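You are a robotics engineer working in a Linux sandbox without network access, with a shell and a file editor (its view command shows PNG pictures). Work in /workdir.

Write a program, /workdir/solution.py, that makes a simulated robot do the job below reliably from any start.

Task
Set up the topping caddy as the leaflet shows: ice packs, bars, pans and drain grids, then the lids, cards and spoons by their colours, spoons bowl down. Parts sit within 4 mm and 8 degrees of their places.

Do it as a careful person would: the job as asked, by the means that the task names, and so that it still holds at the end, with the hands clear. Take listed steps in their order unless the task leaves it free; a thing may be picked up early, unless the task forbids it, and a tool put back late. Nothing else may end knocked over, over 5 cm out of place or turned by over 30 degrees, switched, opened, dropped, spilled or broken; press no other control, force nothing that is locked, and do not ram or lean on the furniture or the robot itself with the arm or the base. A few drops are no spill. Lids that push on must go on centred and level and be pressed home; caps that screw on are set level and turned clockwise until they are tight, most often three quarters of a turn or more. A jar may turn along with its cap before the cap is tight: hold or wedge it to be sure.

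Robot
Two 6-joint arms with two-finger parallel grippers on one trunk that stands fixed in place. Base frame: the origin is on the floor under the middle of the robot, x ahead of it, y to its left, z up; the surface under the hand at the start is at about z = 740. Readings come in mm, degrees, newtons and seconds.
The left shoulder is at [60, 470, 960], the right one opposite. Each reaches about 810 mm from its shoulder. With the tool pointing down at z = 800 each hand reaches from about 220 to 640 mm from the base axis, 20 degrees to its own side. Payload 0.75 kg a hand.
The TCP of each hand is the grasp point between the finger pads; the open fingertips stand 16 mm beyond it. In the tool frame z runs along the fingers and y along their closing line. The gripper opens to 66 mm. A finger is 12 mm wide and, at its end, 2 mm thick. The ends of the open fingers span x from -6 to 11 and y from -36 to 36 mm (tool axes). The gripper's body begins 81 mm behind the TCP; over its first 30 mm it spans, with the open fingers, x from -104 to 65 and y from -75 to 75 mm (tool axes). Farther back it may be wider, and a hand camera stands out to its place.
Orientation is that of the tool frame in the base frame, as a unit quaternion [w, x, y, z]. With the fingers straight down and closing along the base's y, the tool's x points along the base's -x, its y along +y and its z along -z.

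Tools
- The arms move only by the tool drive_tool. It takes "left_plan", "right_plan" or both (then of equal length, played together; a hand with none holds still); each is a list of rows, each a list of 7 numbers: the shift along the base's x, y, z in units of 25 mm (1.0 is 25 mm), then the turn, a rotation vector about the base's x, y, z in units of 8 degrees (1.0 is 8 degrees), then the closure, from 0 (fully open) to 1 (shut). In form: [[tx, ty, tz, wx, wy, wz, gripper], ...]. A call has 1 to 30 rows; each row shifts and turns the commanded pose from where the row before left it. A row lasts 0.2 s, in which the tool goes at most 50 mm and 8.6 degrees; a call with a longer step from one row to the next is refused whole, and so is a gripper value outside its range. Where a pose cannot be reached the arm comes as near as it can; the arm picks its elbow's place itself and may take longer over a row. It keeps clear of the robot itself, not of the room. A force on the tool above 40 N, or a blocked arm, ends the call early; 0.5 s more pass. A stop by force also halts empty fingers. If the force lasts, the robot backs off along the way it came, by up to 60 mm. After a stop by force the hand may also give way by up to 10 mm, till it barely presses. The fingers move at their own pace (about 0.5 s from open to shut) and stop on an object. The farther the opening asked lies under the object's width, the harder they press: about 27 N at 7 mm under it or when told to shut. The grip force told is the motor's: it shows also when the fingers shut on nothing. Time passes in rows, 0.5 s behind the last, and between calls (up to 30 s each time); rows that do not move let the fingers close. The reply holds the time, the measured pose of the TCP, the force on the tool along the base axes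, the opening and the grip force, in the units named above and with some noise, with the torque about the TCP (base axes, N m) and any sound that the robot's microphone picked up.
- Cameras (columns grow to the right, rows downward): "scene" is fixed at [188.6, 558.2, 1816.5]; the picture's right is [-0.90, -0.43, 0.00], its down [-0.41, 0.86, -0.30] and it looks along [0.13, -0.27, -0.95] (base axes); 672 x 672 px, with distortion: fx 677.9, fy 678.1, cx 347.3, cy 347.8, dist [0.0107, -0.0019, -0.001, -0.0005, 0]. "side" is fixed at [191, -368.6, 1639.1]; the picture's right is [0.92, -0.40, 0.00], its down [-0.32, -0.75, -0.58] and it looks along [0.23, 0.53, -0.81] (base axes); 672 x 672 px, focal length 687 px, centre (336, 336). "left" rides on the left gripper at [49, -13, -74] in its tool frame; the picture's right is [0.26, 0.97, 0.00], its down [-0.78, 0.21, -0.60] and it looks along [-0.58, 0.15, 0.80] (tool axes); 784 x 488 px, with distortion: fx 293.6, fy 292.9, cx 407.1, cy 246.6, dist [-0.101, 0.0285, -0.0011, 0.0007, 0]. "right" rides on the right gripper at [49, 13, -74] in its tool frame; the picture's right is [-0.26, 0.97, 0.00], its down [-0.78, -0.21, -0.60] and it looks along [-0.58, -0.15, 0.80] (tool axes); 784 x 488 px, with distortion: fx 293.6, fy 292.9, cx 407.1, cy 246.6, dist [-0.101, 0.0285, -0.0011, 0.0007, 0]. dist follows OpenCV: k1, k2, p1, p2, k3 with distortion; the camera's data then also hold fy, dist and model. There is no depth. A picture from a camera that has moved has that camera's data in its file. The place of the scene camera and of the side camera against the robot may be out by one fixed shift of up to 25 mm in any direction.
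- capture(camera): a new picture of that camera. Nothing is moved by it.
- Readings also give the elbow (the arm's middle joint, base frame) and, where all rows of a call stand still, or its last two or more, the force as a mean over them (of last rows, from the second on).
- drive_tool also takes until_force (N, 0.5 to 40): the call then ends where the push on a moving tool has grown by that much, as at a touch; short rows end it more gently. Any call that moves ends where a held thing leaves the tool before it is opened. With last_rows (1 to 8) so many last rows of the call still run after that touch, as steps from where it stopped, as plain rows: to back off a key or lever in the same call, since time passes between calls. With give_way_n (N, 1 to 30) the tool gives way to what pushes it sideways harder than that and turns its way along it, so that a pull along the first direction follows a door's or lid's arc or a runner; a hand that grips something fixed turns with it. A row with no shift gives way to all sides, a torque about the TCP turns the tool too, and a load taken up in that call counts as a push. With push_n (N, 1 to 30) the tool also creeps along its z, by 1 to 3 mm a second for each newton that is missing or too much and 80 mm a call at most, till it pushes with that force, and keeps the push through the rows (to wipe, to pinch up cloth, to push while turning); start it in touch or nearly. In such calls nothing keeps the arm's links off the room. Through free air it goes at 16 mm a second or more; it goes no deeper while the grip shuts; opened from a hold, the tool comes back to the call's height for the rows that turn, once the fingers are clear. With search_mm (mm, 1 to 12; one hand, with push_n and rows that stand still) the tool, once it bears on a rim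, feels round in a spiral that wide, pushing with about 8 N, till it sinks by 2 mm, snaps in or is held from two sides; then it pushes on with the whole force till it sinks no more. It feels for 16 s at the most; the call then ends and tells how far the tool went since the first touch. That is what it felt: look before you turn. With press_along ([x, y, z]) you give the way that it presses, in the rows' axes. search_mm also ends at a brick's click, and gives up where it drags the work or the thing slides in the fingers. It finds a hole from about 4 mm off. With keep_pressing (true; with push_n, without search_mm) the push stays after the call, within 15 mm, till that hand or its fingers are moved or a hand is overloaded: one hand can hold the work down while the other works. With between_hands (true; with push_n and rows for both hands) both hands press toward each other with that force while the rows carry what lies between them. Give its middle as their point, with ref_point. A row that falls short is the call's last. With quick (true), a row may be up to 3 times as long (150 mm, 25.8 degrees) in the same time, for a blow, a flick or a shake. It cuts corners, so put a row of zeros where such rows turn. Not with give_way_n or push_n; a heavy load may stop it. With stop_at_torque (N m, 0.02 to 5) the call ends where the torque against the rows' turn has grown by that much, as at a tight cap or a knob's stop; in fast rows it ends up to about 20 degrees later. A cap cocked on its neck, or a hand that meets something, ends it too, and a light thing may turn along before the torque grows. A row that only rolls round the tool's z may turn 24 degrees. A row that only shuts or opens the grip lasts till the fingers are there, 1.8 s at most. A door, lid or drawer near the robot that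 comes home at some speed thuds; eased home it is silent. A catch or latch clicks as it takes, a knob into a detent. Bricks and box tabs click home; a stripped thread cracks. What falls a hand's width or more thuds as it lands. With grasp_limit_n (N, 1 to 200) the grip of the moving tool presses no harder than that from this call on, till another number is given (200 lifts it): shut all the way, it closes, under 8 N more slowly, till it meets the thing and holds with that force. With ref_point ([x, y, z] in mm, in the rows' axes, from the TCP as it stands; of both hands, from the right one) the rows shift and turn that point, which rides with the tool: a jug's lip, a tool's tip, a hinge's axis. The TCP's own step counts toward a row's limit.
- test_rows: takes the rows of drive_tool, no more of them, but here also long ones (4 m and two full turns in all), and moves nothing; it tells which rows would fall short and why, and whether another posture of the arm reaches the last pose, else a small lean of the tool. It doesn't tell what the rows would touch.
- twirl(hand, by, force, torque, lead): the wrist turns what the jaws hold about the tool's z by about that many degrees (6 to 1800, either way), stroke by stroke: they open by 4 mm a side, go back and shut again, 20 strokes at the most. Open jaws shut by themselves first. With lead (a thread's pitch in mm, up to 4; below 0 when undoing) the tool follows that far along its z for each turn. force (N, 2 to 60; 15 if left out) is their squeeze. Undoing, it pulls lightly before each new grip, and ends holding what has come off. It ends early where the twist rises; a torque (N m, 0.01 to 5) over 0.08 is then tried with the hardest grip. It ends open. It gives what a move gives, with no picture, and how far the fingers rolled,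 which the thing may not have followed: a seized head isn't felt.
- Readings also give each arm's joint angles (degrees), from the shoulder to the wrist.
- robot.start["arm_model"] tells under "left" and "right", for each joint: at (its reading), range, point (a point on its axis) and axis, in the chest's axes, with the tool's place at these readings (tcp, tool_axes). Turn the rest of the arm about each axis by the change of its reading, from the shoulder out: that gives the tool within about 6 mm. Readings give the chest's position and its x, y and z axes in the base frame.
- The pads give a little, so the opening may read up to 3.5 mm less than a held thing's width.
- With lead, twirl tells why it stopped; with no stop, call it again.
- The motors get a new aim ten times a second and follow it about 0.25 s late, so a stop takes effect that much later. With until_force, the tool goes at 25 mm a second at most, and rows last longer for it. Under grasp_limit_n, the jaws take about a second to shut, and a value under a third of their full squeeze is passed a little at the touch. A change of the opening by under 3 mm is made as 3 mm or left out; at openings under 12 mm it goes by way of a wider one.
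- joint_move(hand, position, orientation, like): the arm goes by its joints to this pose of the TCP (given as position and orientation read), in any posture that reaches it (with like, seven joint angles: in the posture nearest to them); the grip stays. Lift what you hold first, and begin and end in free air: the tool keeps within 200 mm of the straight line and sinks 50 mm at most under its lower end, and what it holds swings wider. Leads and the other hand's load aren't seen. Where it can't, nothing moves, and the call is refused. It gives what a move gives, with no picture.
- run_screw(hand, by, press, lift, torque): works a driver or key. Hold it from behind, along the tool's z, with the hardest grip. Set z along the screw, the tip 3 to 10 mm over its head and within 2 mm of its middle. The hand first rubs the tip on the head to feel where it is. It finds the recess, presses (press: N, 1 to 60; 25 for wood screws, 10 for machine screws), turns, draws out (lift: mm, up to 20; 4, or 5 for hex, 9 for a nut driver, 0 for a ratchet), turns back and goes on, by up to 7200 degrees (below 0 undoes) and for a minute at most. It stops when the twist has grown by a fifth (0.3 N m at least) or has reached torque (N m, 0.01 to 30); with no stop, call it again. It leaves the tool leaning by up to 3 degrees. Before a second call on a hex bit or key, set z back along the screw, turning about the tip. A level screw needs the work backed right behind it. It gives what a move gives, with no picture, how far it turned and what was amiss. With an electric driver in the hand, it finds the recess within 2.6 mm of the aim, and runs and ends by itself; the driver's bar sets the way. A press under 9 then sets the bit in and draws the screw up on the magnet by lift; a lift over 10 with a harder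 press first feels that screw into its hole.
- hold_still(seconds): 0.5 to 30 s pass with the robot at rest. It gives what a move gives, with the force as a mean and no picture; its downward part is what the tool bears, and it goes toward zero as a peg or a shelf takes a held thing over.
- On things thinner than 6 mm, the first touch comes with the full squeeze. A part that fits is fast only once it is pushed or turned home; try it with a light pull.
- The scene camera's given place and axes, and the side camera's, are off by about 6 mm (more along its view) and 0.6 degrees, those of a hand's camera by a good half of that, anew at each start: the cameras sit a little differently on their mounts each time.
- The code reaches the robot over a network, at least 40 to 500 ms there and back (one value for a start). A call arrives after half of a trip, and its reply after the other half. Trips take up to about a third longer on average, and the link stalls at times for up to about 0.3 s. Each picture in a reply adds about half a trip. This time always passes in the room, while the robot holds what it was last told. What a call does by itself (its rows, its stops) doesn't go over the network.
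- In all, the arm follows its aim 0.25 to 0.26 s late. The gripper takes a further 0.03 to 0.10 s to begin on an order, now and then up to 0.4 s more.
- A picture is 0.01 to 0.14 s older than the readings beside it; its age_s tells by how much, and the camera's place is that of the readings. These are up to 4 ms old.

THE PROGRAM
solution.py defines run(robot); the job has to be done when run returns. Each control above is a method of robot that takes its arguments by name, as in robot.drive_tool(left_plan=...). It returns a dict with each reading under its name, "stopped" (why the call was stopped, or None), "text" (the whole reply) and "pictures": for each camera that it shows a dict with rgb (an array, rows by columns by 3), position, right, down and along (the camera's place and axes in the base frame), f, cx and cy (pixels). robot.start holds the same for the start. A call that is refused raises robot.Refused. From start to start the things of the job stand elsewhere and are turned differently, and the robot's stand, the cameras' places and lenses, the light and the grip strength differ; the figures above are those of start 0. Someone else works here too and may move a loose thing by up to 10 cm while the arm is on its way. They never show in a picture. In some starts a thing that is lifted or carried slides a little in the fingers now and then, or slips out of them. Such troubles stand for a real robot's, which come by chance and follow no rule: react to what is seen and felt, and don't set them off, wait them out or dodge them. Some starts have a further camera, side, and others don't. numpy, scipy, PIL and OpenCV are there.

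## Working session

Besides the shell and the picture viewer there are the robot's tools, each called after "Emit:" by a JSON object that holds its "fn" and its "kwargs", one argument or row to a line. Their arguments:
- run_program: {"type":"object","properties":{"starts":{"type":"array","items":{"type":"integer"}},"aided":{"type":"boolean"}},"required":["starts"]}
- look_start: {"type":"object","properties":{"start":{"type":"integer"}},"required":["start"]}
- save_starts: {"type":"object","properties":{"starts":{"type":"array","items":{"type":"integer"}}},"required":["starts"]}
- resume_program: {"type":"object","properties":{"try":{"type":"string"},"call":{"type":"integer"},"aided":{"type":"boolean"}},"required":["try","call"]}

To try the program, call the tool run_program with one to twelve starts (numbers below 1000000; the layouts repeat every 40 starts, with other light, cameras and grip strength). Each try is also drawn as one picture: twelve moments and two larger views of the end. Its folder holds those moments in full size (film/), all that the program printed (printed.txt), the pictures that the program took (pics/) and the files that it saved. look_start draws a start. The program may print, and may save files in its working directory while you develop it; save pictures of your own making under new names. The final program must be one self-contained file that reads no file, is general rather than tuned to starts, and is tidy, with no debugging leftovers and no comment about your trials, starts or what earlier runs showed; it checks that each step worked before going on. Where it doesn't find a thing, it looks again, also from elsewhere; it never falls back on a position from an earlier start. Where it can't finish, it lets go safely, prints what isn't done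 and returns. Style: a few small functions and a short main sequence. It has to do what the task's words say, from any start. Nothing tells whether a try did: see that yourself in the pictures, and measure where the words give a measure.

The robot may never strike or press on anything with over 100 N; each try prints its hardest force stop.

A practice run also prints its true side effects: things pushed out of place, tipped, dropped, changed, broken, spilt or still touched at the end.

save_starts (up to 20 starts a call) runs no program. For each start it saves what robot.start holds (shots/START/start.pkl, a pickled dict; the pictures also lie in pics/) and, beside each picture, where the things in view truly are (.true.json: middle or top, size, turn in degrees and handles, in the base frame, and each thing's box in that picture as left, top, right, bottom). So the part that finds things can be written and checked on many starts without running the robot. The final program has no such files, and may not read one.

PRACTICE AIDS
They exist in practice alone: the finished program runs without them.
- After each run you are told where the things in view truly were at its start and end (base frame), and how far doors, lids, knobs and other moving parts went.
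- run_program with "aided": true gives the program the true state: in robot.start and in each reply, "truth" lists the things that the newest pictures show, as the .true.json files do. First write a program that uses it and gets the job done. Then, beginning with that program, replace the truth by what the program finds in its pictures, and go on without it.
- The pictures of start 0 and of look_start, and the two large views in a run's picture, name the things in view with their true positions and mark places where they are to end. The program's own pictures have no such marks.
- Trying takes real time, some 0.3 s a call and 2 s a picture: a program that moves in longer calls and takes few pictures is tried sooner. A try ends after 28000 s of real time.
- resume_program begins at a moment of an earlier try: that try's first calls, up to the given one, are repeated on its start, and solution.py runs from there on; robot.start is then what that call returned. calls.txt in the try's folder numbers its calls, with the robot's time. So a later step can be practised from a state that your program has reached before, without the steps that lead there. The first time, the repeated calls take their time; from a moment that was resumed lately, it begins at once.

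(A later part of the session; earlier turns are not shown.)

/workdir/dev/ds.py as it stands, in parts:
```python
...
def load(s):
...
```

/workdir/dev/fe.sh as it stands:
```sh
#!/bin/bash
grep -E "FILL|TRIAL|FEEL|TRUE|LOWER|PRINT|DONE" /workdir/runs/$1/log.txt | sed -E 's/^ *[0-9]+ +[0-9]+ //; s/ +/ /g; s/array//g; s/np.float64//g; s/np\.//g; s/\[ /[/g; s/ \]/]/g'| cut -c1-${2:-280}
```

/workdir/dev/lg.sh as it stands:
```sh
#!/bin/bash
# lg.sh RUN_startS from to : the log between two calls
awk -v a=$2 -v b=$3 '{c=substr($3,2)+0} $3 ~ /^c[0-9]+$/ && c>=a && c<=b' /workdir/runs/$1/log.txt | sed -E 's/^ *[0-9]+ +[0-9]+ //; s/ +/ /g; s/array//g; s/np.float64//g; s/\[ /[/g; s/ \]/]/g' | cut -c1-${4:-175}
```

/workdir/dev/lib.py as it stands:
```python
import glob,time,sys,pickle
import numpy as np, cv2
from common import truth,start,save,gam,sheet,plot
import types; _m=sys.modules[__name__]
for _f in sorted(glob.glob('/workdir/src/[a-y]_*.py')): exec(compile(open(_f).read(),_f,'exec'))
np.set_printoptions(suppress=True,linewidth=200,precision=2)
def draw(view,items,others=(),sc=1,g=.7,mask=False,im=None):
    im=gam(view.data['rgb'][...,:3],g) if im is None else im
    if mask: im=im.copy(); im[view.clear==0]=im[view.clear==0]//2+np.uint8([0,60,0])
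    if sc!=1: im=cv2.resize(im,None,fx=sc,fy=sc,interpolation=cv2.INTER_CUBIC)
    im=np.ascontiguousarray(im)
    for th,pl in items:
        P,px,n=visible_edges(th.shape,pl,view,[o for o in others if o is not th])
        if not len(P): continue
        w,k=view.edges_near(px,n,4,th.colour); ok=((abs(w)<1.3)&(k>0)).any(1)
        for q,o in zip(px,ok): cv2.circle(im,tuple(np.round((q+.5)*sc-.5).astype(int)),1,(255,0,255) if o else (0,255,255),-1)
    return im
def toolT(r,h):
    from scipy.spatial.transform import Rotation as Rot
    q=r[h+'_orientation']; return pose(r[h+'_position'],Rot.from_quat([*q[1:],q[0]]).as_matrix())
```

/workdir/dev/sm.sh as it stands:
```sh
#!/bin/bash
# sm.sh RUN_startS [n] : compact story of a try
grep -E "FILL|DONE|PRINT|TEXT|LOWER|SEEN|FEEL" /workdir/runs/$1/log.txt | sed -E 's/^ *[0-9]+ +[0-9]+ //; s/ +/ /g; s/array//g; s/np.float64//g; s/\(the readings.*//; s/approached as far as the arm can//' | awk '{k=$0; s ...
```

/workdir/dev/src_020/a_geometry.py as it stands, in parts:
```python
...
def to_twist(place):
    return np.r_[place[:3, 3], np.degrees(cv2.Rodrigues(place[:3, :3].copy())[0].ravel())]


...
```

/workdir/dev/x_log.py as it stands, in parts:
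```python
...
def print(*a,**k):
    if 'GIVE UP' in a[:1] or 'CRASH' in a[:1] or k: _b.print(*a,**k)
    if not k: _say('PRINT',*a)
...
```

```bash
cd /workdir; dev/lg.sh 023_start0 480 516 200; cat dev/ov.py
```

```text
c480 L go_on 4 miss [0.5 -0.2 0.1] [0.2 0.1 -0.4] q [-54.7 41.5 59.5 -11.5 52.1 -70.6] F [-4 5 0]
c481 L go_on 12 miss [-0.2 0.6 -1.1] [0.3 0.2 -0.3] q [-55. 43.3 58.5 -11.4 51.4 -70.8] F [-4 4 0]
c482 L grip 0 gap 4.8 force 26.6 moved [-0.2 -0.1 0.2 0.1 0. -0.]
c483 R grip 30 gap 30.0 force 0.0 moved [-3.1 -1. 0.7 0. -0.1 0.3]
c484 R follow [431.7 -170.1 897.] d 81 miss [0.4 -0.1 0.2] [-0.4 0. 0.2] q [19 32 92 61 72 64] gap 30.0 F [0 0 -3]
c485 fit#360 yellow spoon pic [485] sup 0.87 n 62 [0.1 -0.1 -0. 0.2 0.3 0.1]
c485 fit#361 yellow spoon pic [485] sup 0.90 n 60 [0.8 -0.2 1.6 0.2 -0.2 0.3]
c485 plan 
c485 -> ('seat', 'left', (0.1), ([375.6, 354.2, 812.7, 88.4, -17.4, -18.]), 'hold', ([2.8, 60.4, 5. , 0.2, -127.5, 127.]))
c486 R follow [335.7 -518.6 980.] d 371 miss [-0.5 0.2 0.3] [0.2 -0. -0.1] q [-10 -13 119 2 72 -1] gap 30.0 F [4 0 0]
c486 seat 
c487 L follow [376.7 348.8 953.1] d 417 miss [-1.2 1. -0.8] [0.3 0.3 -0.] q [-23 0 111 5 69 -3] gap 4.8 F [1 0 2]
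c488 fit#362 yellow spoon pic [488] sup 0.78 n 63 [0.1 -0.1 -0. 0.4 1.3 0.1]
c488 fit#363 yellow spoon pic [488] sup 0.82 n 62 [1. -0.2 1.6 0.2 0.5 0.2]
c488 fit#364 caddy pic [488] sup 0.91 n 284 [-0.7 -0.7 -0.2 0. 0.1 -0.]
c488 lower 
c489 L settle [375.1 345.8 944.8] d 9 miss [-0.2 -2.1 0.8] [0.3 0.2 -0.4] q [-24 0 112 6 67 -4] gap 4.8 F [1 0 2]
c490 L go_on 5 miss [-0. -0.1 0.1] [0.2 0.1 -0.1] q [-23.4 0.8 112.6 5.5 65.4 -3.6] F [0 0 2]
c491 L go_on 4 miss [-0.2 0.1 -0.] [0.2 0.1 -0.1] q [-23.2 1. 113.1 5.5 64.7 -3.5] F [0 0 1]
c492 L go_on 6 miss [0.6 -0. -0.5] [0.3 0.1 -0.1] q [-23.2 1.6 113.6 5.5 63.6 -3.5] F [0 -1 2]
c493 L go_on 6 miss [0.5 -0. 0.1] [0.2 0.1 -0.2] q [-23.2 2. 114.2 5.5 62.6 -3.4] F [0 -1 3]
c494 L go_on 12 miss [-0.2 0.5 0.3] [0.3 0.1 -0.] q [-23.2 2.9 115.6 5.6 60.4 -3.6] F [0 -1 2]
c495 L go_on 12 miss [-0. 1. 1.1] [0.3 0.1 0.] q [-23.2 4. 116.7 5.7 58.2 -3.7] F [0 -2 3]
c496 L go_on 12 miss [0.1 0.8 0.2] [0.5 0. 0.3] q [-23.3 5.3 117.7 5.9 55.8 -4.3] F [1 -1 2]
c497 L go_on 14 miss [0.4 0.9 0.9] [0.6 -0.1 0.6] q [-23.4 6.8 118.9 6.1 53. -4.8] F [-3 0 10]
c498 fit#365 yellow spoon pic [498] sup 0.52 n 60 [-0.1 0. -0.1 0.7 -2.3 0.1]
c498 fit#366 yellow spoon pic [498] sup 0.34 n 73 [-0.1 -0.1 0.9 -0.3 4.5 -0.1]
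c498 -> ('LOWER', 'yellow spoon', np.True_, (12.2), 'true', (([0.1, 2.6, -0.5]), 'yaw', 0.0, 'tilt', 0))
c499 TRIAL spoon 0 0 1 12.2 0.0 0.0 0.1 2.6 -0.5 0 416.0 248.0
c500 L creep [376.2 348.5 953.5] d 78 miss [0.1 -2. 0.3] [-0.2 0.3 -0.3] q [-23 0 111 6 68 -4] gap 4.8 F [1 -1 -2]
c501 fit#374 yellow spoon pic [501] sup 0.65 n 37 [0.6 -0.2 0.1 0.7 2.7 0.2]
c501 fit#375 yellow spoon pic [501] sup 0.73 n 41 [0.3 -0.2 1.3 1. 4.3 0.4]
c501 fit#376 caddy pic [501] sup 0.93 n 268 [0.6 0.1 -0.3 0.1 -0.2 0.]
c501 lower 
c502 L settle [377.2 344.6 939.3] d 15 miss [-0.8 -2.8 1.2] [0.2 0.3 -0.1] q [-23 8 104 3 78 -3] gap 4.8 F [0 0 2]
c503 L go_on 5 miss [0.2 0.1 -0.5] [0.2 0.3 -0.] q [-22.1 8.6 104.5 3.2 76.6 -2.8] F [0 0 1]
c504 L go_on 4 miss [-0.1 0.2 0.2] [0.2 0.3 -0.] q [-21.9 8.7 104.9 3.2 76.1 -2.7] F [1 0 4]
c505 L go_on 6 miss [4.8 -1. 3.8] [-0.5 -0.7 0.3] q [-21.6 8.8 105.1 2.9 74.7 -2.6] F [1 -1 14]
c506 L go_on 6 miss [7.7 -1.4 8.1] [-0.7 -1.7 0.4] q [-21.6 8.5 105.5 3. 73.5 -2.7] F [6 -2 22]
c506 -> ('LOWER', 'yellow spoon', False, (57.6), 'true', (([1.4, 2. , 77.5]), 'yaw', 0.0, 'tilt', 0))
c507 TRIAL spoon 0 2.5 0 57.6 0.0 0.0 -5.4 0.3 55.5 15 416.0 248.0
c508 L creep [383.9 346.5 1006.2] d 78 miss [-0.3 -1.6 0.4] [-0.1 0.4 -0.3] q [-22 5 95 3 88 -3] gap 4.8 F [0 0 -3]
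c509 fit#377 yellow spoon pic [509] sup 0.69 n 49 [0.1 0. -0.1 -0.1 4.1 -0.1]
c509 fit#378 yellow spoon pic [509] sup 0.72 n 50 [0.1 -0. 0.2 -0. 5.7 -0.2]
c510 L follow [383.7 345.5 1036.4] d 30 miss [0.5 -1.4 -0.5] [-0. 0.2 -0.] q [-22 4 90 3 94 -3] gap 4.8 F [0 -1 -2]
c511 fit#379 yellow spoon pic [509, 511] sup 0.71 n 100 [0.1 0.1 -0.1 -0.1 4.8 -0.2]
c511 fit#380 yellow spoon pic [509, 511] sup 0.70 n 104 [0.1 -0. 0.2 0. 6. -0.4]
c511 fit#381 caddy pic [509] sup 0.79 n 320 [-0. -0.5 -0.6 0.1 -0.1 -0.1]
c511 lower 
c512 L settle [377.4 343.3 939.4] d 97 miss [-0.2 -0.3 1.3] [0.2 0.2 -0.] q [-22 5 107 3 73 -3] gap 4.8 F [1 0 2]
c513 L go_on 5 miss [-0.3 -0.6 0.2] [0.2 0.3 0.1] q [-22.3 5.6 107.9 2.9 71.6 -2.8] F [0 -1 3]
c514 L go_on 4 miss [-0.4 -0.1 -0.3] [0.2 0.2 0.1] q [-22.1 5.8 108.5 3. 70.7 -2.7] F [1 0 2]
c515 L go_on 6 miss [2.8 -1. 3.2] [-0.1 -0.5 0.1] q [-22. 5.9 108.6 2.9 69.7 -2.5] F [-1 -1 8]
c516 L go_on 6 miss [6.2 -1.6 7.5] [-0.4 -1.1 0.3] q [-21.9 6. 108.7 2.9 68.8 -2.5] F [4 -1 18]
c516 -> ('LOWER', 'yellow spoon', False, (56.8), 'true', None)
"""ov.py RUN fit#... : overlays of logged fits"""
from lib import *
import json
SH={s.name:s for s in(CADDY,TRAY,RAILS,ICE,BAR,PAN,GRID,LID,CARD,SPOON,HOLDER)}
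def load_run(run):
    d=glob.glob(f'/workdir/runs/{run}*')[0]; F,TR=pickle.load(open(d+'/fits.pkl','rb')); return d,F,TR
def view_of(d,data,place):
    data=dict(data); data['rgb']=cv2.imread(sorted([f for f in glob.glob(d+'/pics/*.png') if '/000_' not in f],key=lambda f:int(f.split('/')[-1].split('_')[0]))[data['n']-1])[...,::-1]
    return View(data,place,[carry(invert(data['mount']),f) for p in FINGER_PIECES for f in both_fingers(p,data['gap'])])
def rec(d,f):
    return Thing(SH[f['shape']],f['colour']),[view_of(d,*v) for v in f['views']],[Thing(SH[n],c,p) for n,c,p in f['others']]
if __name__=='__main__':
    d,F,TR=load_run(sys.argv[1]); ims=[]
    for a in sys.argv[2:]:
        grp=[F[int(i)] for i in a.split('+')]; im=None
        for f in grp:
            th,vs,ot=rec(d,f); im=draw(vs[0],[(th,f['place'])],ot,im=im)
            tr=TR.get(f['views'][0][0]['call']) or []
            print(a,th,'sup %.2f'%f['support'],to_twist(f['place']@pose(th.shape.bounds.mean(0))),[(t['centre'],t['yaw'],t['tilt']) for t in tr if f['shape'].split()[-1] in t['name']])
        cv2.putText(im,a,(4,18),0,.6,(255,255,0),2); ims.append(im)
    save('a',sheet(ims,min(2,len(ims))) if len(ims)<5 else sheet(ims,3,.7))
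```

```bash
cd /workdir/dev; timeout 120 python ov.py 023_start0 362 365 374 375
```

```text
362 yellow spoon sup 0.78 [   3.82    0.03   60.34    1.36 -127.23  126.26] [([376.0, 356.0, 891.0], -22.0, 1), ([530.0, -172.0, 753.0], 90.0, 90)]
365 yellow spoon sup 0.52 [   2.16   -0.71   61.87    1.44  127.43 -125.01] [([377.0, 354.0, 814.0], -22.0, 0), ([530.0, -172.0, 753.0], 90.0, 90)]
374 yellow spoon sup 0.65 [  -5.16    2.56   55.3    11.24  117.7  -122.94] [([378.0, 353.0, 892.0], -22.0, 0), ([530.0, -172.0, 753.0], 90.0, 90)]
375 yellow spoon sup 0.73 [  -4.25    2.26   56.65    9.41  118.89 -123.36] [([378.0, 353.0, 892.0], -22.0, 0), ([530.0, -172.0, 753.0], 90.0, 90)]
```

View /workdir/v/a.png

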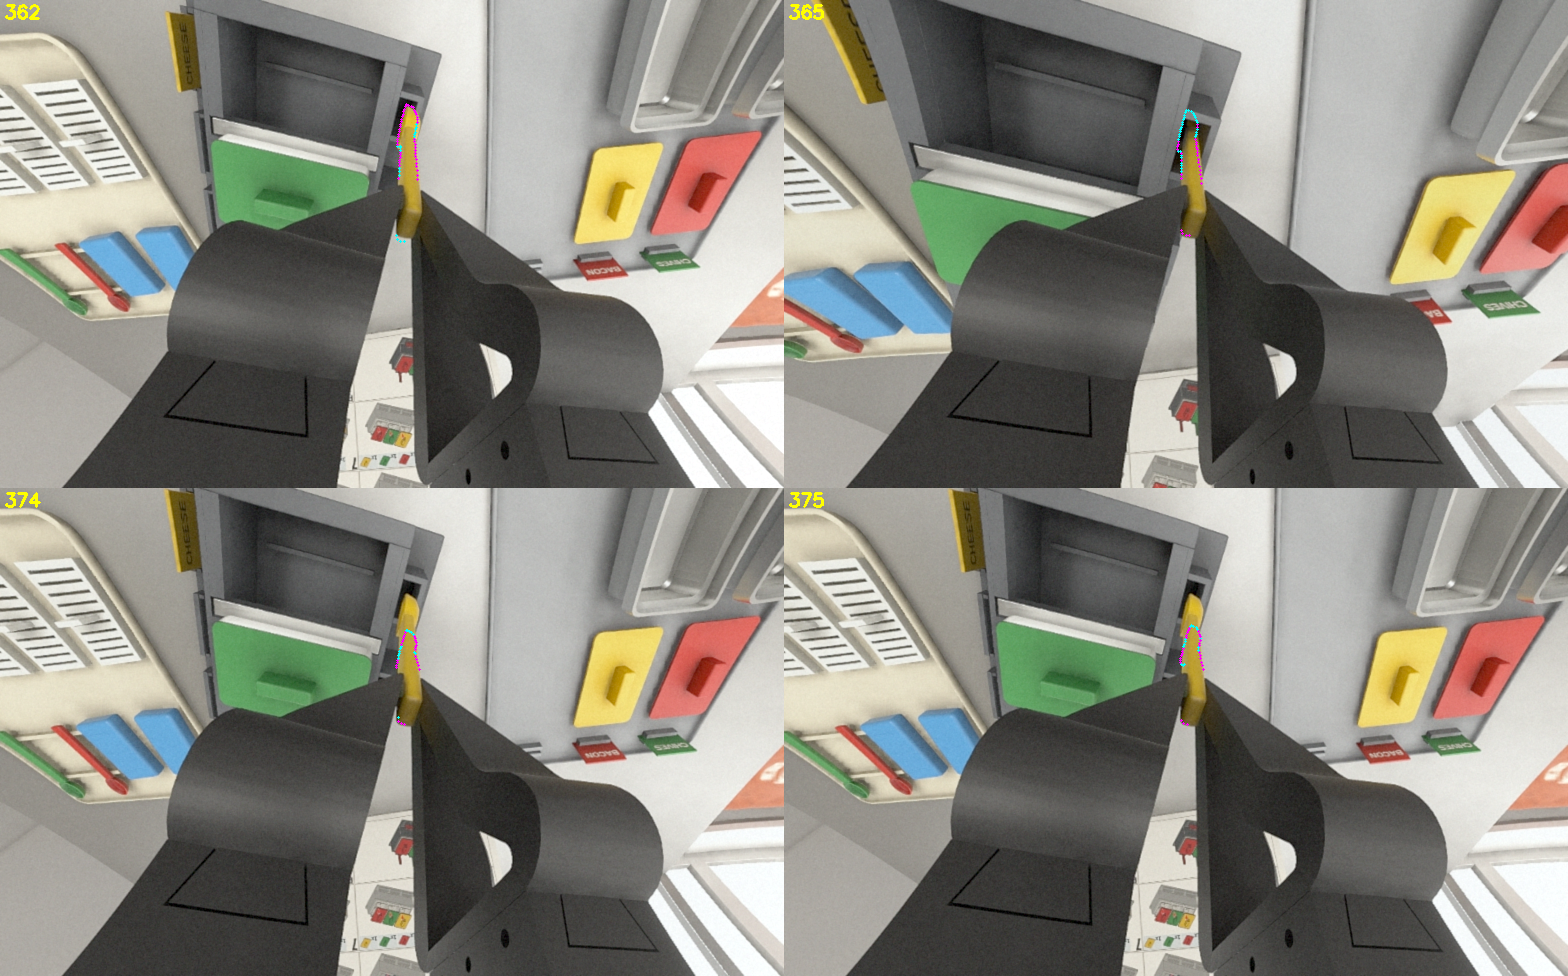

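```bash
cd /workdir; dev/lg.sh 023_start6 699 705 200; echo; dev/lg.sh 023_start2 482 491 200; echo; dev/fe.sh 023_start6 150 | awk '/FILL yellow card/{p=1} /FILL yellow spoon/{p=0} p' | uniq | head; echo; dev/sm.sh 023_start12 | grep -v LOWER | head -30; echo;  dev/sm.sh 023_start5 | grep -v LOWER | head -20
```

```text
c699 fit#407 yellow spoon pic [699] sup 0.71 n 56 [-0.7 0.1 -0.2 -0.4 -4. -0.]
c699 fit#408 yellow spoon pic [699] sup 0.71 n 56 [-0.5 0. -0.9 -0.7 -5.1 -0.1]
c699 -> ('LOWER', 'yellow spoon', np.True_, (0.6), 'true', (([0.1, -0.9, -0.5]), 'yaw', -1.0, 'tilt', 1))
c699 let_go 
c700 L grip 23 gap 22.7 force 0.1 moved [-0.3 -0.4 0.1 0.1 -0.1 -0.1]
c701 L creep [381. 65.8 897.6] d 20 miss [0.8 -0.6 2.9] [-0.1 -0.3 -0.] q [-51 36 67 -2 77 -42] gap 22.7 F [0 0 -2]
c702 L follow [381.2 65.8 932.6] d 32 miss [0.3 -1.3 6.3] [-0.3 -0.3 -0.1] q [-51 35 62 -2 83 -42] gap 65.9 F [1 1 -2]
c702 inspect 
c703 fit#409 caddy pic [703] sup 0.94 n 463 [0.7 -0. -0.7 -0.1 -0.1 0.1]
c704 L follow [404.8 122.7 865.2] d 97 miss [0.1 1.4 -0.4] [0.3 -0.3 -0.] q [-26 36 90 -56 69 -47] gap 65.9 F [1 -1 1]
c705 fit#410 caddy pic [705] sup 0.91 n 265 [-1.3 -0.3 0.5 -0.3 -0.3 0.2]
c705 fit#411 yellow spoon pic [703, 705] sup 0.18 n 108 [3.3 -0.2 -1.6 -1.1 0.2 -1.4]
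c705 fit#412 yellow spoon pic [703, 705] sup 0.87 n 110 [2.8 0.3 -3.1 -8.1 1. 1.1]
c705 SEEN yellow spoon [2.8 0.3 -2.6 -8.1 1. 1.] true (([0.4, 4.2, -0.5]), 'yaw', 3.0, 'tilt', 7)
c705 plan 
c705 -> ('seat', None, inf, None, 'hold', None)
c705 PRINT there is no way to bring the yellow spoon to its place
c705 plan 
c705 -> ('seat', None, inf, None, 'hold', None)
c705 PRINT there is no way to bring the yellow spoon to its place
c705 plan 
c705 -> ('seat', None, inf, None, 'hold', None)
c705 PRINT there is no way to bring the yellow spoon to its place
c705 PRINT enough
c705 PRINT enough
c705 PRINT enough
c705 PRINT enough
c705 PRINT enough
c705 PRINT enough
c705 PRINT enough
c705 PRINT enough
c705 PRINT GIVE UP the yellow spoon is not in its place

c482 fit#355 yellow spoon pic [482] sup 0.95 n 127 [-0.4 -0.1 0.2 0.1 -0.3 -0.]
c482 fit#356 yellow spoon pic [482] sup 0.95 n 125 [-1.1 0.1 1.3 0.1 0.2 -0.]
c482 plan 
c482 -> ('seat', 'left', (0.5), ([561.4, 14.1, 813.6, 16.9, -118.5, -118.8]), 'hold', ([-0.1, 60.8, 9. , 93.9, -94. , 49.2]))
c483 R follow [335.7 -518.6 980.] d 434 miss [0.9 -0.2 -0.6] [-0.3 -0.3 -0.1] q [-9 -12 119 -1 72 5] gap 30.0 F [3 0 0]
c483 seat 
c484 L follow [558.9 22.5 954.] d 200 miss [0.2 0.8 -0.3] [0.5 -0. 0.4] q [-35 54 29 -23 70 45] gap 10.8 F [9 -8 0]
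c485 fit#357 yellow spoon pic [485] sup 0.97 n 126 [-1.2 0.1 0.2 -0.1 0.6 -0.2]
c485 fit#358 yellow spoon pic [485] sup 0.96 n 125 [-2.5 0.7 2.8 -0.4 2. -0.9]
c485 fit#359 caddy pic [485] sup 0.00 n 0 [-0. -0. 0. 0. 0. 0.]
c485 seek_caddy 
c486 L follow [398.2 120.7 996.9] d 193 miss [1.6 0.1 1.] [0.2 -0.1 0.4] q [-45 19 76 -1 76 3] gap 10.8 F [6 -4 1]
c487 spot_caddy 
c487 -> 0.71
c487 PRINT the caddy was not where it had been
c487 plan 
c487 -> ('seat', 'left', (0.3), ([561.7, 13.9, 814.2, 16.7, -118.7, -118.7]), 'hold', ([0.1, 60.3, 9.8, 94.4, -94.6, 48.8]))
c487 seat 
c488 L follow [558.8 23. 953.6] d 191 miss [0. 1.4 -0.5] [0.3 0.1 0.3] q [-35 53 33 -24 68 47] gap 10.8 F [11 -7 0]
c489 fit#366 yellow spoon pic [489] sup 0.97 n 126 [-1.2 0.1 0.2 -0.1 0.7 -0.1]
c489 fit#367 yellow spoon pic [489] sup 0.97 n 125 [-2. 0.5 3.2 -0.3 1.4 -0.7]
c489 fit#368 caddy pic [489] sup 0.00 n 0 [0. 0. 0. 0. 0. 0.]
c489 seek_caddy 
c490 L follow [398.7 120.6 997.4] d 192 miss [-0. -1.1 0.9] [0.3 -0.3 -0.] q [-45 19 76 -1 76 3] gap 10.8 F [4 -4 2]
c491 spot_caddy 
c491 -> 0.70
c491 PRINT the caddy was not where it had been
c491 plan 
c491 -> ('seat', 'left', (0.3), ([561.2, 13.9, 813.9, 16.7, -118.7, -118.7]), 'hold', ([0.1, 60.2, 9.8, 94.6, -94.6, 48.8]))
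c491 seat 

c353 FILL yellow card -76.0
c391 PRINT the yellow card is not to be found
c429 PRINT the yellow card is not to be found
c467 PRINT the yellow card is not to be found
c505 PRINT the yellow card is not to be found
c543 PRINT the yellow card is not to be found
c581 PRINT the yellow card is not to be found
c581 PRINT enough
c581 PRINT GIVE UP the yellow card is not in its place

c51 FILL bar -38
c164 PRINT the bar did not go in
c179 SEEN bar [-0.4 0.8 -0.7 -0.1 2.4 -0.3] true (([-0.4, 0.1, 0. ]), 'yaw', 0.0, 'tilt', 0)
c179 DONE bar [-0.4 0.8 -0.7 -0.1 2.4 -0.3] true (([-0.4, 0.1, 0. ]), 'yaw', 0.0, 'tilt', 0)
c179 FILL bar 38
c223 PRINT the bar did not go in
c236 SEEN bar [-0.5 0.9 -0.5 0.2 -0.1 -0.2] true (([-0.6, 0.4, 0. ]), 'yaw', 0.0, 'tilt', 0)
c236 DONE bar [-0.5 0.9 -0.5 0.2 -0.1 -0.2] true (([-0.6, 0.4, 0. ]), 'yaw', 0.0, 'tilt', 0)
c236 FILL pan 0.0
c248 TEXT heard: thud stopped in row 5 (left hand): the held thing left the tool; the commanded pose is now the measured one
c248 PRINT the pan slipped out of the left hand
c297 PRINT the pan is not to be found
c410 PRINT enough
c410 PRINT GIVE UP the pan is not in its place
c410 FILL green lid 0.0
c507 SEEN green lid [-76.7 3.5 -9.5 3.7 -0.1 0.6] true (([-76.4, 4.1, -9.5]), 'yaw', 1.0, 'tilt', 4)
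c533 SEEN green lid [-77.3 4.1 -9.3 3.7 -0. 1. ] true (([-77.3, 4.3, -9.5]), 'yaw', 1.0, 'tilt', 4)
c558 SEEN green lid [-76.9 3.9 -9.4 3.9 0.1 0.4] true (([-77.1, 5.3, -9.5]), 'yaw', 0.0, 'tilt', 4)
c558 PRINT enough
c558 PRINT GIVE UP the green lid is not in its place
c558 FILL yellow card -76.0
c657 PRINT the yellow card did not go in
c672 SEEN yellow card [-0.9 -0.1 2.3 0.3 0. 0.1] true (([-1.2, 0.2, 0. ]), 'yaw', 0.0, 'tilt', 0)
c672 DONE yellow card [-0.9 -0.1 2.3 0.3 0. 0.1] true (([-1.2, 0.2, 0. ]), 'yaw', 0.0, 'tilt', 0)
c672 FILL yellow spoon -76.0
c766 TEXT left hand out of reach, : row 3 (row 3: the arm is stretched; short by 6.0 mm and 0.0 degrees)
c766 PRINT the left arm did not get through: out of reach
c766 PRINT there is no way to bring the yellow spoon to its place
c766 PRINT enough
c766 PRINT GIVE UP the yellow spoon is not in its place

c51 FILL bar -38
c172 SEEN bar [-0.5 -0.1 -0.6 0.3 1.8 -0.3] true (([ 0.4, -0.7, 0. ]), 'yaw', 0.0, 'tilt', 0)
c172 DONE bar [-0.5 -0.1 -0.6 0.3 1.8 -0.3] true (([ 0.4, -0.7, 0. ]), 'yaw', 0.0, 'tilt', 0)
c172 FILL bar 38
c207 PRINT the bar is not where it was
c242 PRINT enough
c242 PRINT GIVE UP the bar is not in its place
c242 FILL pan 0.0
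c270 SEEN pan [ 0.8 1.6 0. 0.2 -0. 0.2] true (([0.8, 2. , 0. ]), 'yaw', 0.0, 'tilt', 0)
c270 DONE pan [ 0.8 1.6 0. 0.2 -0. 0.2] true (([0.8, 2. , 0. ]), 'yaw', 0.0, 'tilt', 0)
c270 FILL green lid 0.0
c366 SEEN green lid [-0.6 1.8 0.1 0.4 -0.2 0.3] true (([-0.2, 2.1, 1.5]), 'yaw', 1.0, 'tilt', 0)
c366 DONE green lid [-0.6 1.8 0.1 0.4 -0.2 0.3] true (([-0.2, 2.1, 1.5]), 'yaw', 1.0, 'tilt', 0)
c366 FILL yellow card -76.0
c471 SEEN yellow card [ 0.3 -0. 0.6 -0.8 -0. 0.5] true (([ 1.9, -0.8, 0. ]), 'yaw', 1.0, 'tilt', 0)
c471 DONE yellow card [ 0.3 -0. 0.6 -0.8 -0. 0.5] true (([ 1.9, -0.8, 0. ]), 'yaw', 1.0, 'tilt', 0)
c471 FILL yellow spoon -76.0
c555 PRINT the yellow spoon did not go in
c562 PRINT the yellow spoon did not go in
c569 PRINT the yellow spoon did not go in
```

```bash
cd /workdir; grep -h -E "(SEEN|DONE) .*spoon" runs/*/log.txt | sed -E 's/^ *[0-9]+ +[0-9]+ //; s/ +/ /g; s/array//g; s/np.float64//g' | cut -c1-150 | tail -30; ls runs/023_start6 runs/023_start6/film; cat shots/0/pics/*scene.true.json 2>/dev/null | head -c 1500 || ls shots/0
```

```text
c766 DONE yellow spoon [ 1.6 2.7 -0. -1.1 -0.3 0. ]
c817 DONE green spoon [-1.9 1.7 -2.6 -4. -0. 0.7]
c913 DONE yellow spoon [ 0.9 3.9 0.3 -1.1 -0.5 0.5]
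c1009 DONE green spoon [-0.6 1.8 -0. -2. -1. -0.3]
c705 SEEN yellow spoon [ 2.8 0.3 -2.6 -8.1 1. 1. ] true (([ 0.4, 4.2, -0.5]), 'yaw', 3.0, 'tilt', 7)
runs/023_start6:
calls.txt
film
film.png
fits.pkl
log.txt
moves.pkl
pics
printed.txt
solution.py

runs/023_start6/film:
00_0s.png
01_44s.png
02_88s.png
03_169s.png
04_239s.png
05_342s.png
06_475s.png
07_659s.png
08_866s.png
09_1076s.png
10_1259s.png
11_1427s.png
{"time_s": 0.0, "things": [{"name": "topping caddy", "centre": [416.0, 248.0, 775.0], "size": [244.0, 202.0, 70.0], "yaw": -22.0, "tilt": 0, "foot_top_z": [740.0, 810.0], "box": [237, 231, 394, 413]}, {"name": "ice pack", "centre": [512.0, 42.0, 754.0], "size": [50.0, 95.0, 20.0], "yaw": -93.0, "tilt": 0, "foot_top_z": [744.0, 764.0], "box": [272, 173, 332, 220]}, {"name": "pan bar", "centre": [362.0, -138.0, 756.0], "size": [12.0, 125.0, 12.0], "yaw": -90.0, "tilt": 0, "foot_top_z": [750.0, 762.0], "box": [389, 130, 455, 165]}, {"name": "ice pack", "centre": [512.0, -36.0, 754.0], "size": [50.0, 95.0, 20.0], "yaw": -87.0, "tilt": 0, "foot_top_z": [744.0, 764.0], "box": [292, 140, 351, 183]}, {"name": "pan bar", "centre": [362.0, -174.0, 756.0], "size": [12.0, 125.0, 12.0], "yaw": -90.0, "tilt": 0, "foot_top_z": [750.0, 762.0], "box": [396, 115, 463, 149]}, {"name": "topping pan", "centre": [352.0, 660.0, 769.0], "size": [70.0, 115.0, 50.0], "yaw": -90.0, "tilt": 0, "foot_top_z": [744.0, 794.0], "box": [162, 535, 256, 616]}, {"name": "drain grid", "centre": [357.0, 44.0, 758.0], "size": [49.0, 92.0, 29.0], "yaw": -90.0, "tilt": 0, "foot_top_z": [744.0, 773.0], "box": [352, 211, 412, 256]}, {"name": "yellow pan lid", "centre": [493.0, 566.0, 758.0], "size": [70.0, 115.0, 29.0], "yaw": -90.0, "tilt": 0, "foot_top_z": [744.0, 773.0], "box": [118, 440, 204, 511]}, {"name":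 "cheese card", "centre": [584.0, 479.0, 764.0], "size": [50.0, 3.0, 40.0], "yaw": -90.0, "tilt": 0, "foot_to
```

View /workdir/runs/023_start6/film.png

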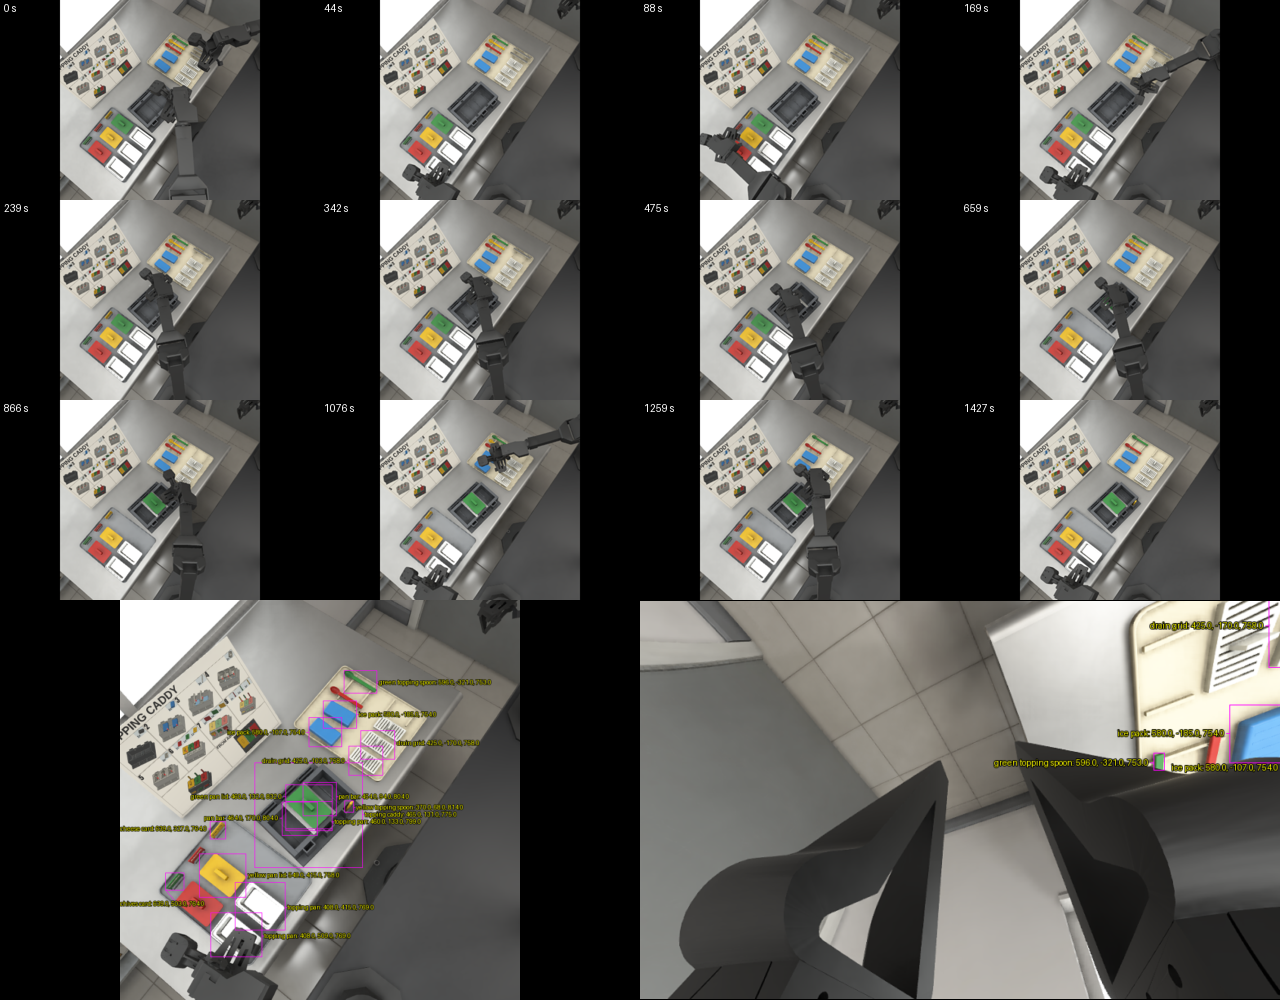

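```bash
cd /workdir; python - <<'E'
import cv2
im=cv2.imread('start0/pics/000_side.png'); print(im.shape)
E
python - <<'E'
import json
t=json.load(open('/workdir/shots/0/pics/'+[f for f in __import__('os').listdir('/workdir/shots/0/pics') if 'scene.true' in f][0]))
print(t.keys()); print([x for x in t['things'] if 'spoon' in x['name']])
E
```

```text
(672, 672, 3)
dict_keys(['time_s', 'things'])
[{'name': 'yellow topping spoon', 'centre': [530.0, -134.0, 753.0], 'size': [24.0, 9.0, 125.0], 'yaw': 90.0, 'tilt': 90, 'foot_top_z': [749.0, 758.0], 'box': [305, 99, 368, 131]}, {'name': 'green topping spoon', 'centre': [530.0, -172.0, 753.0], 'size': [24.0, 9.0, 125.0], 'yaw': 90.0, 'tilt': 90, 'foot_top_z': [749.0, 758.0], 'box': [314, 84, 377, 114]}]
```

```bash
cd /workdir/dev; grep -A32 "^ .*-> \[(array" ../runs/023_start6/log.txt | grep -E "card|lid|tray" | cut -c1-120 | head -12; python - <<'E'
from lib import *
F,TR=pickle.load(open('/workdir/runs/023_start6/fits.pkl','rb'))
for i,f in enumerate(F):
    if f['shape']=='card' and f['colour']=='yellow' and i<420: print(i,f['who'],[v[0]['call'] for v in f['views']],'%.2f'%f['support'],f['count'],to_twist(f['guess']),to_twist(f['place']))
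print([t for t in TR[max(TR)] or [] if 'card' in t['name']], [t for k in TR for t in TR[k] or [] if 'cheese' in t['name']][0])
E
```

```text
      yellow lid [550.8 412.2 744.    0.    0.   89.7]
      green lid [550.4 318.5 744.    0.    0.   89.6]
      red lid [551.4 506.  744.    0.    0.   89.8]
      tray [507.8 413.3 740.    0.    0.   89.9]
      yellow card None
      green card [641.7 501.6 744.5  -0.8  -0.7  89.6]
      red card [641.3 325.4 745.2  -0.6  -0.   89.7]
      tray [ 513.8 -209.2  740.     0.     0.    89.5]
      card holder [641.7 501.6 744.    0.    0.   89.6]
      card holder [641.3 325.4 744.    0.    0.   89.7]
93 find [29, 33, 31] 0.54 193 [636.79 327.33 744.     0.     0.    90.  ] [640.77 325.7  745.28   0.41  -0.2   90.44]
94 find [35, 33, 29] 0.08 48 [488.79 429.33 744.     0.     0.    72.  ] [491.12 429.76 743.89   0.71   1.66  71.25]
299 find [357, 361, 359] 0.96 49 [637.95 326.26 744.     0.     0.    90.  ] [640.06 324.74 743.09   0.23  -0.39  89.83]
300 find [355, 361, 363] 0.00 60 [485.95 460.26 744.     0.     0.    72.  ] [485.95 460.26 744.     0.     0.    72.  ]
301 find [357, 361, 359] 0.91 43 [637.95 324.26 739.     0.     0.    90.  ] [640.07 324.66 738.57   0.05  -0.33  90.13]
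302 find [357, 361, 359] 0.61 126 [631.95 326.26 752.     0.     0.    84.  ] [639.39 324.55 747.92   0.4    0.21  89.78]
303 find [361, 357, 363] 0.00 53 [485.95 440.26 752.     0.     0.    90.  ] [485.95 440.26 752.     0.     0.    90.  ]
304 find [361, 357, 363] 0.00 115 [497.95 450.26 752.     0.     0.    18.  ] [497.95 450.26 752.     0.     0.    18.  ]
305 find [361, 357, 359] 0.04 140 [561.95 374.26 752.     0.     0.     6.  ] [560.54 372.4  750.59   1.    -0.56   5.31]
306 find [387, 383, 389] 0.10 58 [637.95 305.26 744.     0.     0.    18.  ] [638.73 305.53 744.87   0.14   0.86  17.67]
307 find [381, 383, 389] 0.09 35 [637.95 305.26 739.     0.     0.    54.  ] [636.83 306.76 738.96  -1.3   -0.24  53.23]
308 find [387, 383, 389] 0.11 71 [635.95 303.26 752.     0.     0.    18.  ] [636.49 305.53 753.04  -0.37   0.94  18.71]
309 find [387, 383, 389] 0.04 94 [591.95 275.26 752.     0.     0.    72.  ] [591.82 274.96 751.23  -0.16   0.15  72.1 ]
310 find [395, 399, 397] 0.98 50 [637.95 326.26 744.     0.     0.    90.  ] [640.11 324.64 743.48   0.32  -0.19  90.45]
311 find [393, 399, 401] 0.00 81 [485.95 460.26 744.     0.     0.    72.  ] [485.95 460.26 744.     0.     0.    72.  ]
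312 find [395, 399, 397] 0.91 44 [637.95 324.26 739.     0.     0.    90.  ] [640.05 324.5  738.88   0.15   0.14  90.55]
313 find [395, 399, 401] 0.00 46 [485.95 458.26 739.     0.     0.    78.  ] [485.95 458.26 739.     0.     0.    78.  ]
314 find [395, 399, 397] 0.47 129 [631.95 326.26 752.     0.     0.    84.  ] [637.82 324.33 748.99   1.27   2.12  88.74]
315 find [397, 401, 395] 0.00 59 [481.95 424.26 752.     0.     0.    66.  ] [481.95 424.26 752.     0.     0.    66.  ]
316 find [399, 395, 401] 0.00 77 [499.95 448.26 752.     0.     0.    12.  ] [499.95 448.25 752.     0.    -0.    12.  ]
317 find [419, 421, 427] 0.16 43 [629.95 307.26 744.     0.     0.    48.  ] [627.71 309.23 741.56  -2.06  -0.66  48.46]
318 find [423, 421, 427] 0.13 69 [637.95 301.26 739.     0.     0.     0.  ] [637.81 302.49 738.79  -0.2   -0.07   0.62]
319 find [425, 421, 427] 0.13 69 [633.95 305.26 752.     0.     0.    18.  ] [634.02 306.23 753.18   0.04   0.64  19.39]
320 find [425, 421, 427] 0.12 68 [603.95 273.26 752.     0.     0.    36.  ] [603.51 274.02 752.3   -0.74  -0.31  36.37]
321 find [433, 437, 435] 0.96 50 [637.95 326.26 744.     0.     0.    90.  ] [639.81 324.98 743.44   0.58  -0.29  89.93]
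322 find [439, 435, 433] 0.07 30 [477.95 402.26 744.     0.     0.    84.  ] [477.9  400.68 742.67   0.47  -0.35  83.91]
323 find [433, 437, 435] 0.88 43 [637.95 326.26 739.     0.     0.    90.  ] [639.8  325.05 738.77   0.69  -0.31  89.91]
324 find [433, 437, 439] 0.00 46 [485.95 458.26 739.     0.     0.    72.  ] [485.95 458.26 739.     0.     0.    72.  ]
325 find [433, 437, 435] 0.63 123 [631.95 326.26 752.     0.     0.    84.  ] [639.27 324.76 747.34   0.64   0.37  89.75]
326 find [431, 433, 435] 0.16 92 [517.95 376.26 752.     0.     0.   174.  ] [517.9  380.09 753.3   -3.94  -1.64 175.36]
327 find [435, 439, 433] 0.00 60 [485.95 432.26 752.     0.     0.    78.  ] [485.95 432.26 752.     0.     0.    78.  ]
328 find [431, 435, 433] 0.08 99 [497.95 380.26 752.     0.     0.   162.  ] [499.71 384.6  754.    -0.57  -2.3  163.93]
329 find [461, 459, 465] 0.13 78 [637.95 301.26 744.     0.     0.     0.  ] [637.96 302.94 744.02  -0.93  -0.04  -0.44]
330 find [457, 459, 465] 0.09 34 [637.95 305.26 739.     0.     0.    54.  ] [636.77 306.75 738.86  -1.3   -0.3   53.24]
331 find [463, 459, 465] 0.14 69 [635.95 303.26 752.     0.     0.    18.  ] [635.23 305.68 752.96  -0.72   0.19  19.14]
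332 find [463, 459, 465] 0.12 69 [603.95 273.26 752.     0.     0.    36.  ] [603.4  274.14 752.26  -0.81  -0.32  36.3 ]
333 find [471, 475, 473] 0.88 52 [637.95 326.26 744.     0.     0.    90.  ] [640.19 324.58 743.59   0.38  -0.17  90.3 ]
334 find [471, 475, 473] 0.93 44 [637.95 324.26 739.     0.     0.    90.  ] [640.25 324.62 739.4    0.45  -0.1   90.18]
335 find [471, 475, 473] 0.64 135 [631.95 324.26 752.     0.     0.    96.  ] [639.69 325.09 746.92   1.3   -0.02  90.98]
336 find [471, 477, 473] 0.00 76 [489.95 440.26 752.     0.     0.   102.  ] [489.95 440.26 752.     0.     0.   102.  ]
337 find [475, 471, 477] 0.16 94 [499.95 448.26 752.     0.     0.     6.  ] [500.28 444.88 752.77   0.13  -0.93   3.02]
338 find [495, 497, 503] 0.12 43 [629.95 307.26 744.     0.     0.    48.  ] [627.94 309.04 741.79  -1.86  -0.56  48.45]
339 find [495, 497, 503] 0.22 37 [637.95 305.26 739.     0.     0.    60.  ] [634.6  307.3  735.59  -2.69  -1.18  60.12]
340 find [501, 497, 503] 0.16 68 [635.95 305.26 752.     0.     0.    24.  ] [637.7  307.12 753.37   0.25   1.68  22.21]
341 find [501, 497, 503] 0.11 72 [603.95 273.26 752.     0.     0.    36.  ] [603.33 274.09 752.    -0.81  -0.27  36.45]
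342 find [509, 513, 511] 0.94 50 [637.95 326.26 744.     0.     0.    90.  ] [640.04 324.62 743.69   0.43  -0.26  90.78]
343 find [507, 513, 515] 0.00 52 [483.95 456.26 744.     0.     0.    72.  ] [483.95 456.26 744.     0.     0.    72.  ]
344 find [509, 513, 511] 0.93 45 [637.95 326.26 739.     0.     0.    90.  ] [640.14 324.72 739.57   0.57  -0.37  90.7 ]
345 find [513, 509, 515] 0.00 47 [485.95 458.26 739.     0.     0.    84.  ] [485.95 458.26 739.     0.     0.    84.  ]
346 find [509, 513, 511] 0.47 139 [631.95 324.26 752.     0.     0.    96.  ] [637.08 324.29 748.68   0.96   0.1   97.17]
347 find [511, 513, 515] 0.00 99 [489.95 450.26 752.     0.     0.    72.  ] [489.95 450.26 752.     0.     0.    72.  ]
348 find [515, 511, 509] 0.03 70 [477.95 408.26 752.     0.     0.    72.  ] [478.41 407.9  752.     0.21   0.06  71.77]
349 find [513, 509, 515] 0.00 65 [481.95 460.26 752.     0.     0.   108.  ] [481.95 460.26 752.     0.     0.   108.  ]
350 find [533, 535, 541] 0.09 65 [631.95 307.26 744.     0.     0.    48.  ] [634.26 305.08 746.07   1.7    0.81  48.19]
351 find [533, 535, 541] 0.11 35 [637.95 307.26 739.     0.     0.    54.  ] [637.4  308.07 739.12  -0.69  -0.08  53.55]
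352 find [539, 535, 541] 0.13 71 [635.95 305.26 752.     0.     0.    24.  ] [636.84 307.15 753.15   0.09   1.17  21.89]
353 find [539, 535, 541] 0.11 72 [603.95 273.26 752.     0.     0.    36.  ] [603.45 274.24 752.52  -0.75  -0.35  36.34]
354 find [547, 551, 549] 0.92 50 [637.95 326.26 744.     0.     0.    90.  ] [639.96 324.84 743.4    0.55  -0.34  90.03]
355 find [547, 551, 549] 0.93 42 [637.95 324.26 739.     0.     0.    90.  ] [640.02 324.71 738.71   0.22  -0.22  90.17]
356 find [547, 551, 549] 0.22 170 [629.95 324.26 752.     0.     0.    72.  ] [630.64 324.28 751.32  -0.05   0.54  72.89]
357 find [551, 547, 553] 0.00 52 [485.95 440.26 752.     0.     0.    90.  ] [485.95 440.26 752.     0.     0.    90.  ]
358 find [551, 553, 547] 0.00 48 [485.95 430.26 752.     0.     0.    78.  ] [485.95 430.26 752.     0.     0.    78.  ]
359 find [545, 547, 549] 0.16 92 [517.95 376.26 752.     0.     0.   174.  ] [517.98 380.02 752.97  -3.47  -1.66 175.39]
360 find [571, 573, 579] 0.12 42 [629.95 307.26 744.     0.     0.    48.  ] [627.8  309.13 741.65  -1.99  -0.56  48.53]
361 find [575, 573, 579] 0.13 70 [637.95 301.26 739.     0.     0.     0.  ] [637.81 302.35 738.44  -0.28  -0.11   0.56]
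362 find [577, 573, 579] 0.14 71 [633.95 305.26 752.     0.     0.    18.  ] [633.58 305.69 752.99  -0.05   0.23  18.82]
363 find [577, 573, 579] 0.11 72 [603.95 273.26 752.     0.     0.    36.  ] [603.48 274.02 752.22  -0.73  -0.29  36.38]
[{'name': 'cheese card', 'centre': [639.0, 327.0, 764.0], 'size': [50.0, 3.0, 40.0], 'yaw': -90.0, 'tilt': 0, 'foot_top_z': [744.0, 784.0]}, {'name': 'chives card', 'centre': [639.0, 503.0, 764.0], 'size': [50.0, 3.0, 40.0], 'yaw': -90.0, 'tilt': 0, 'foot_top_z': [744.0, 784.0]}] {'name': 'cheese card', 'centre': [639.0, 327.0, 764.0], 'size': [50.0, 3.0, 40.0], 'yaw': -90.0, 'tilt': 0, 'foot_top_z': [744.0, 784.0]}
```

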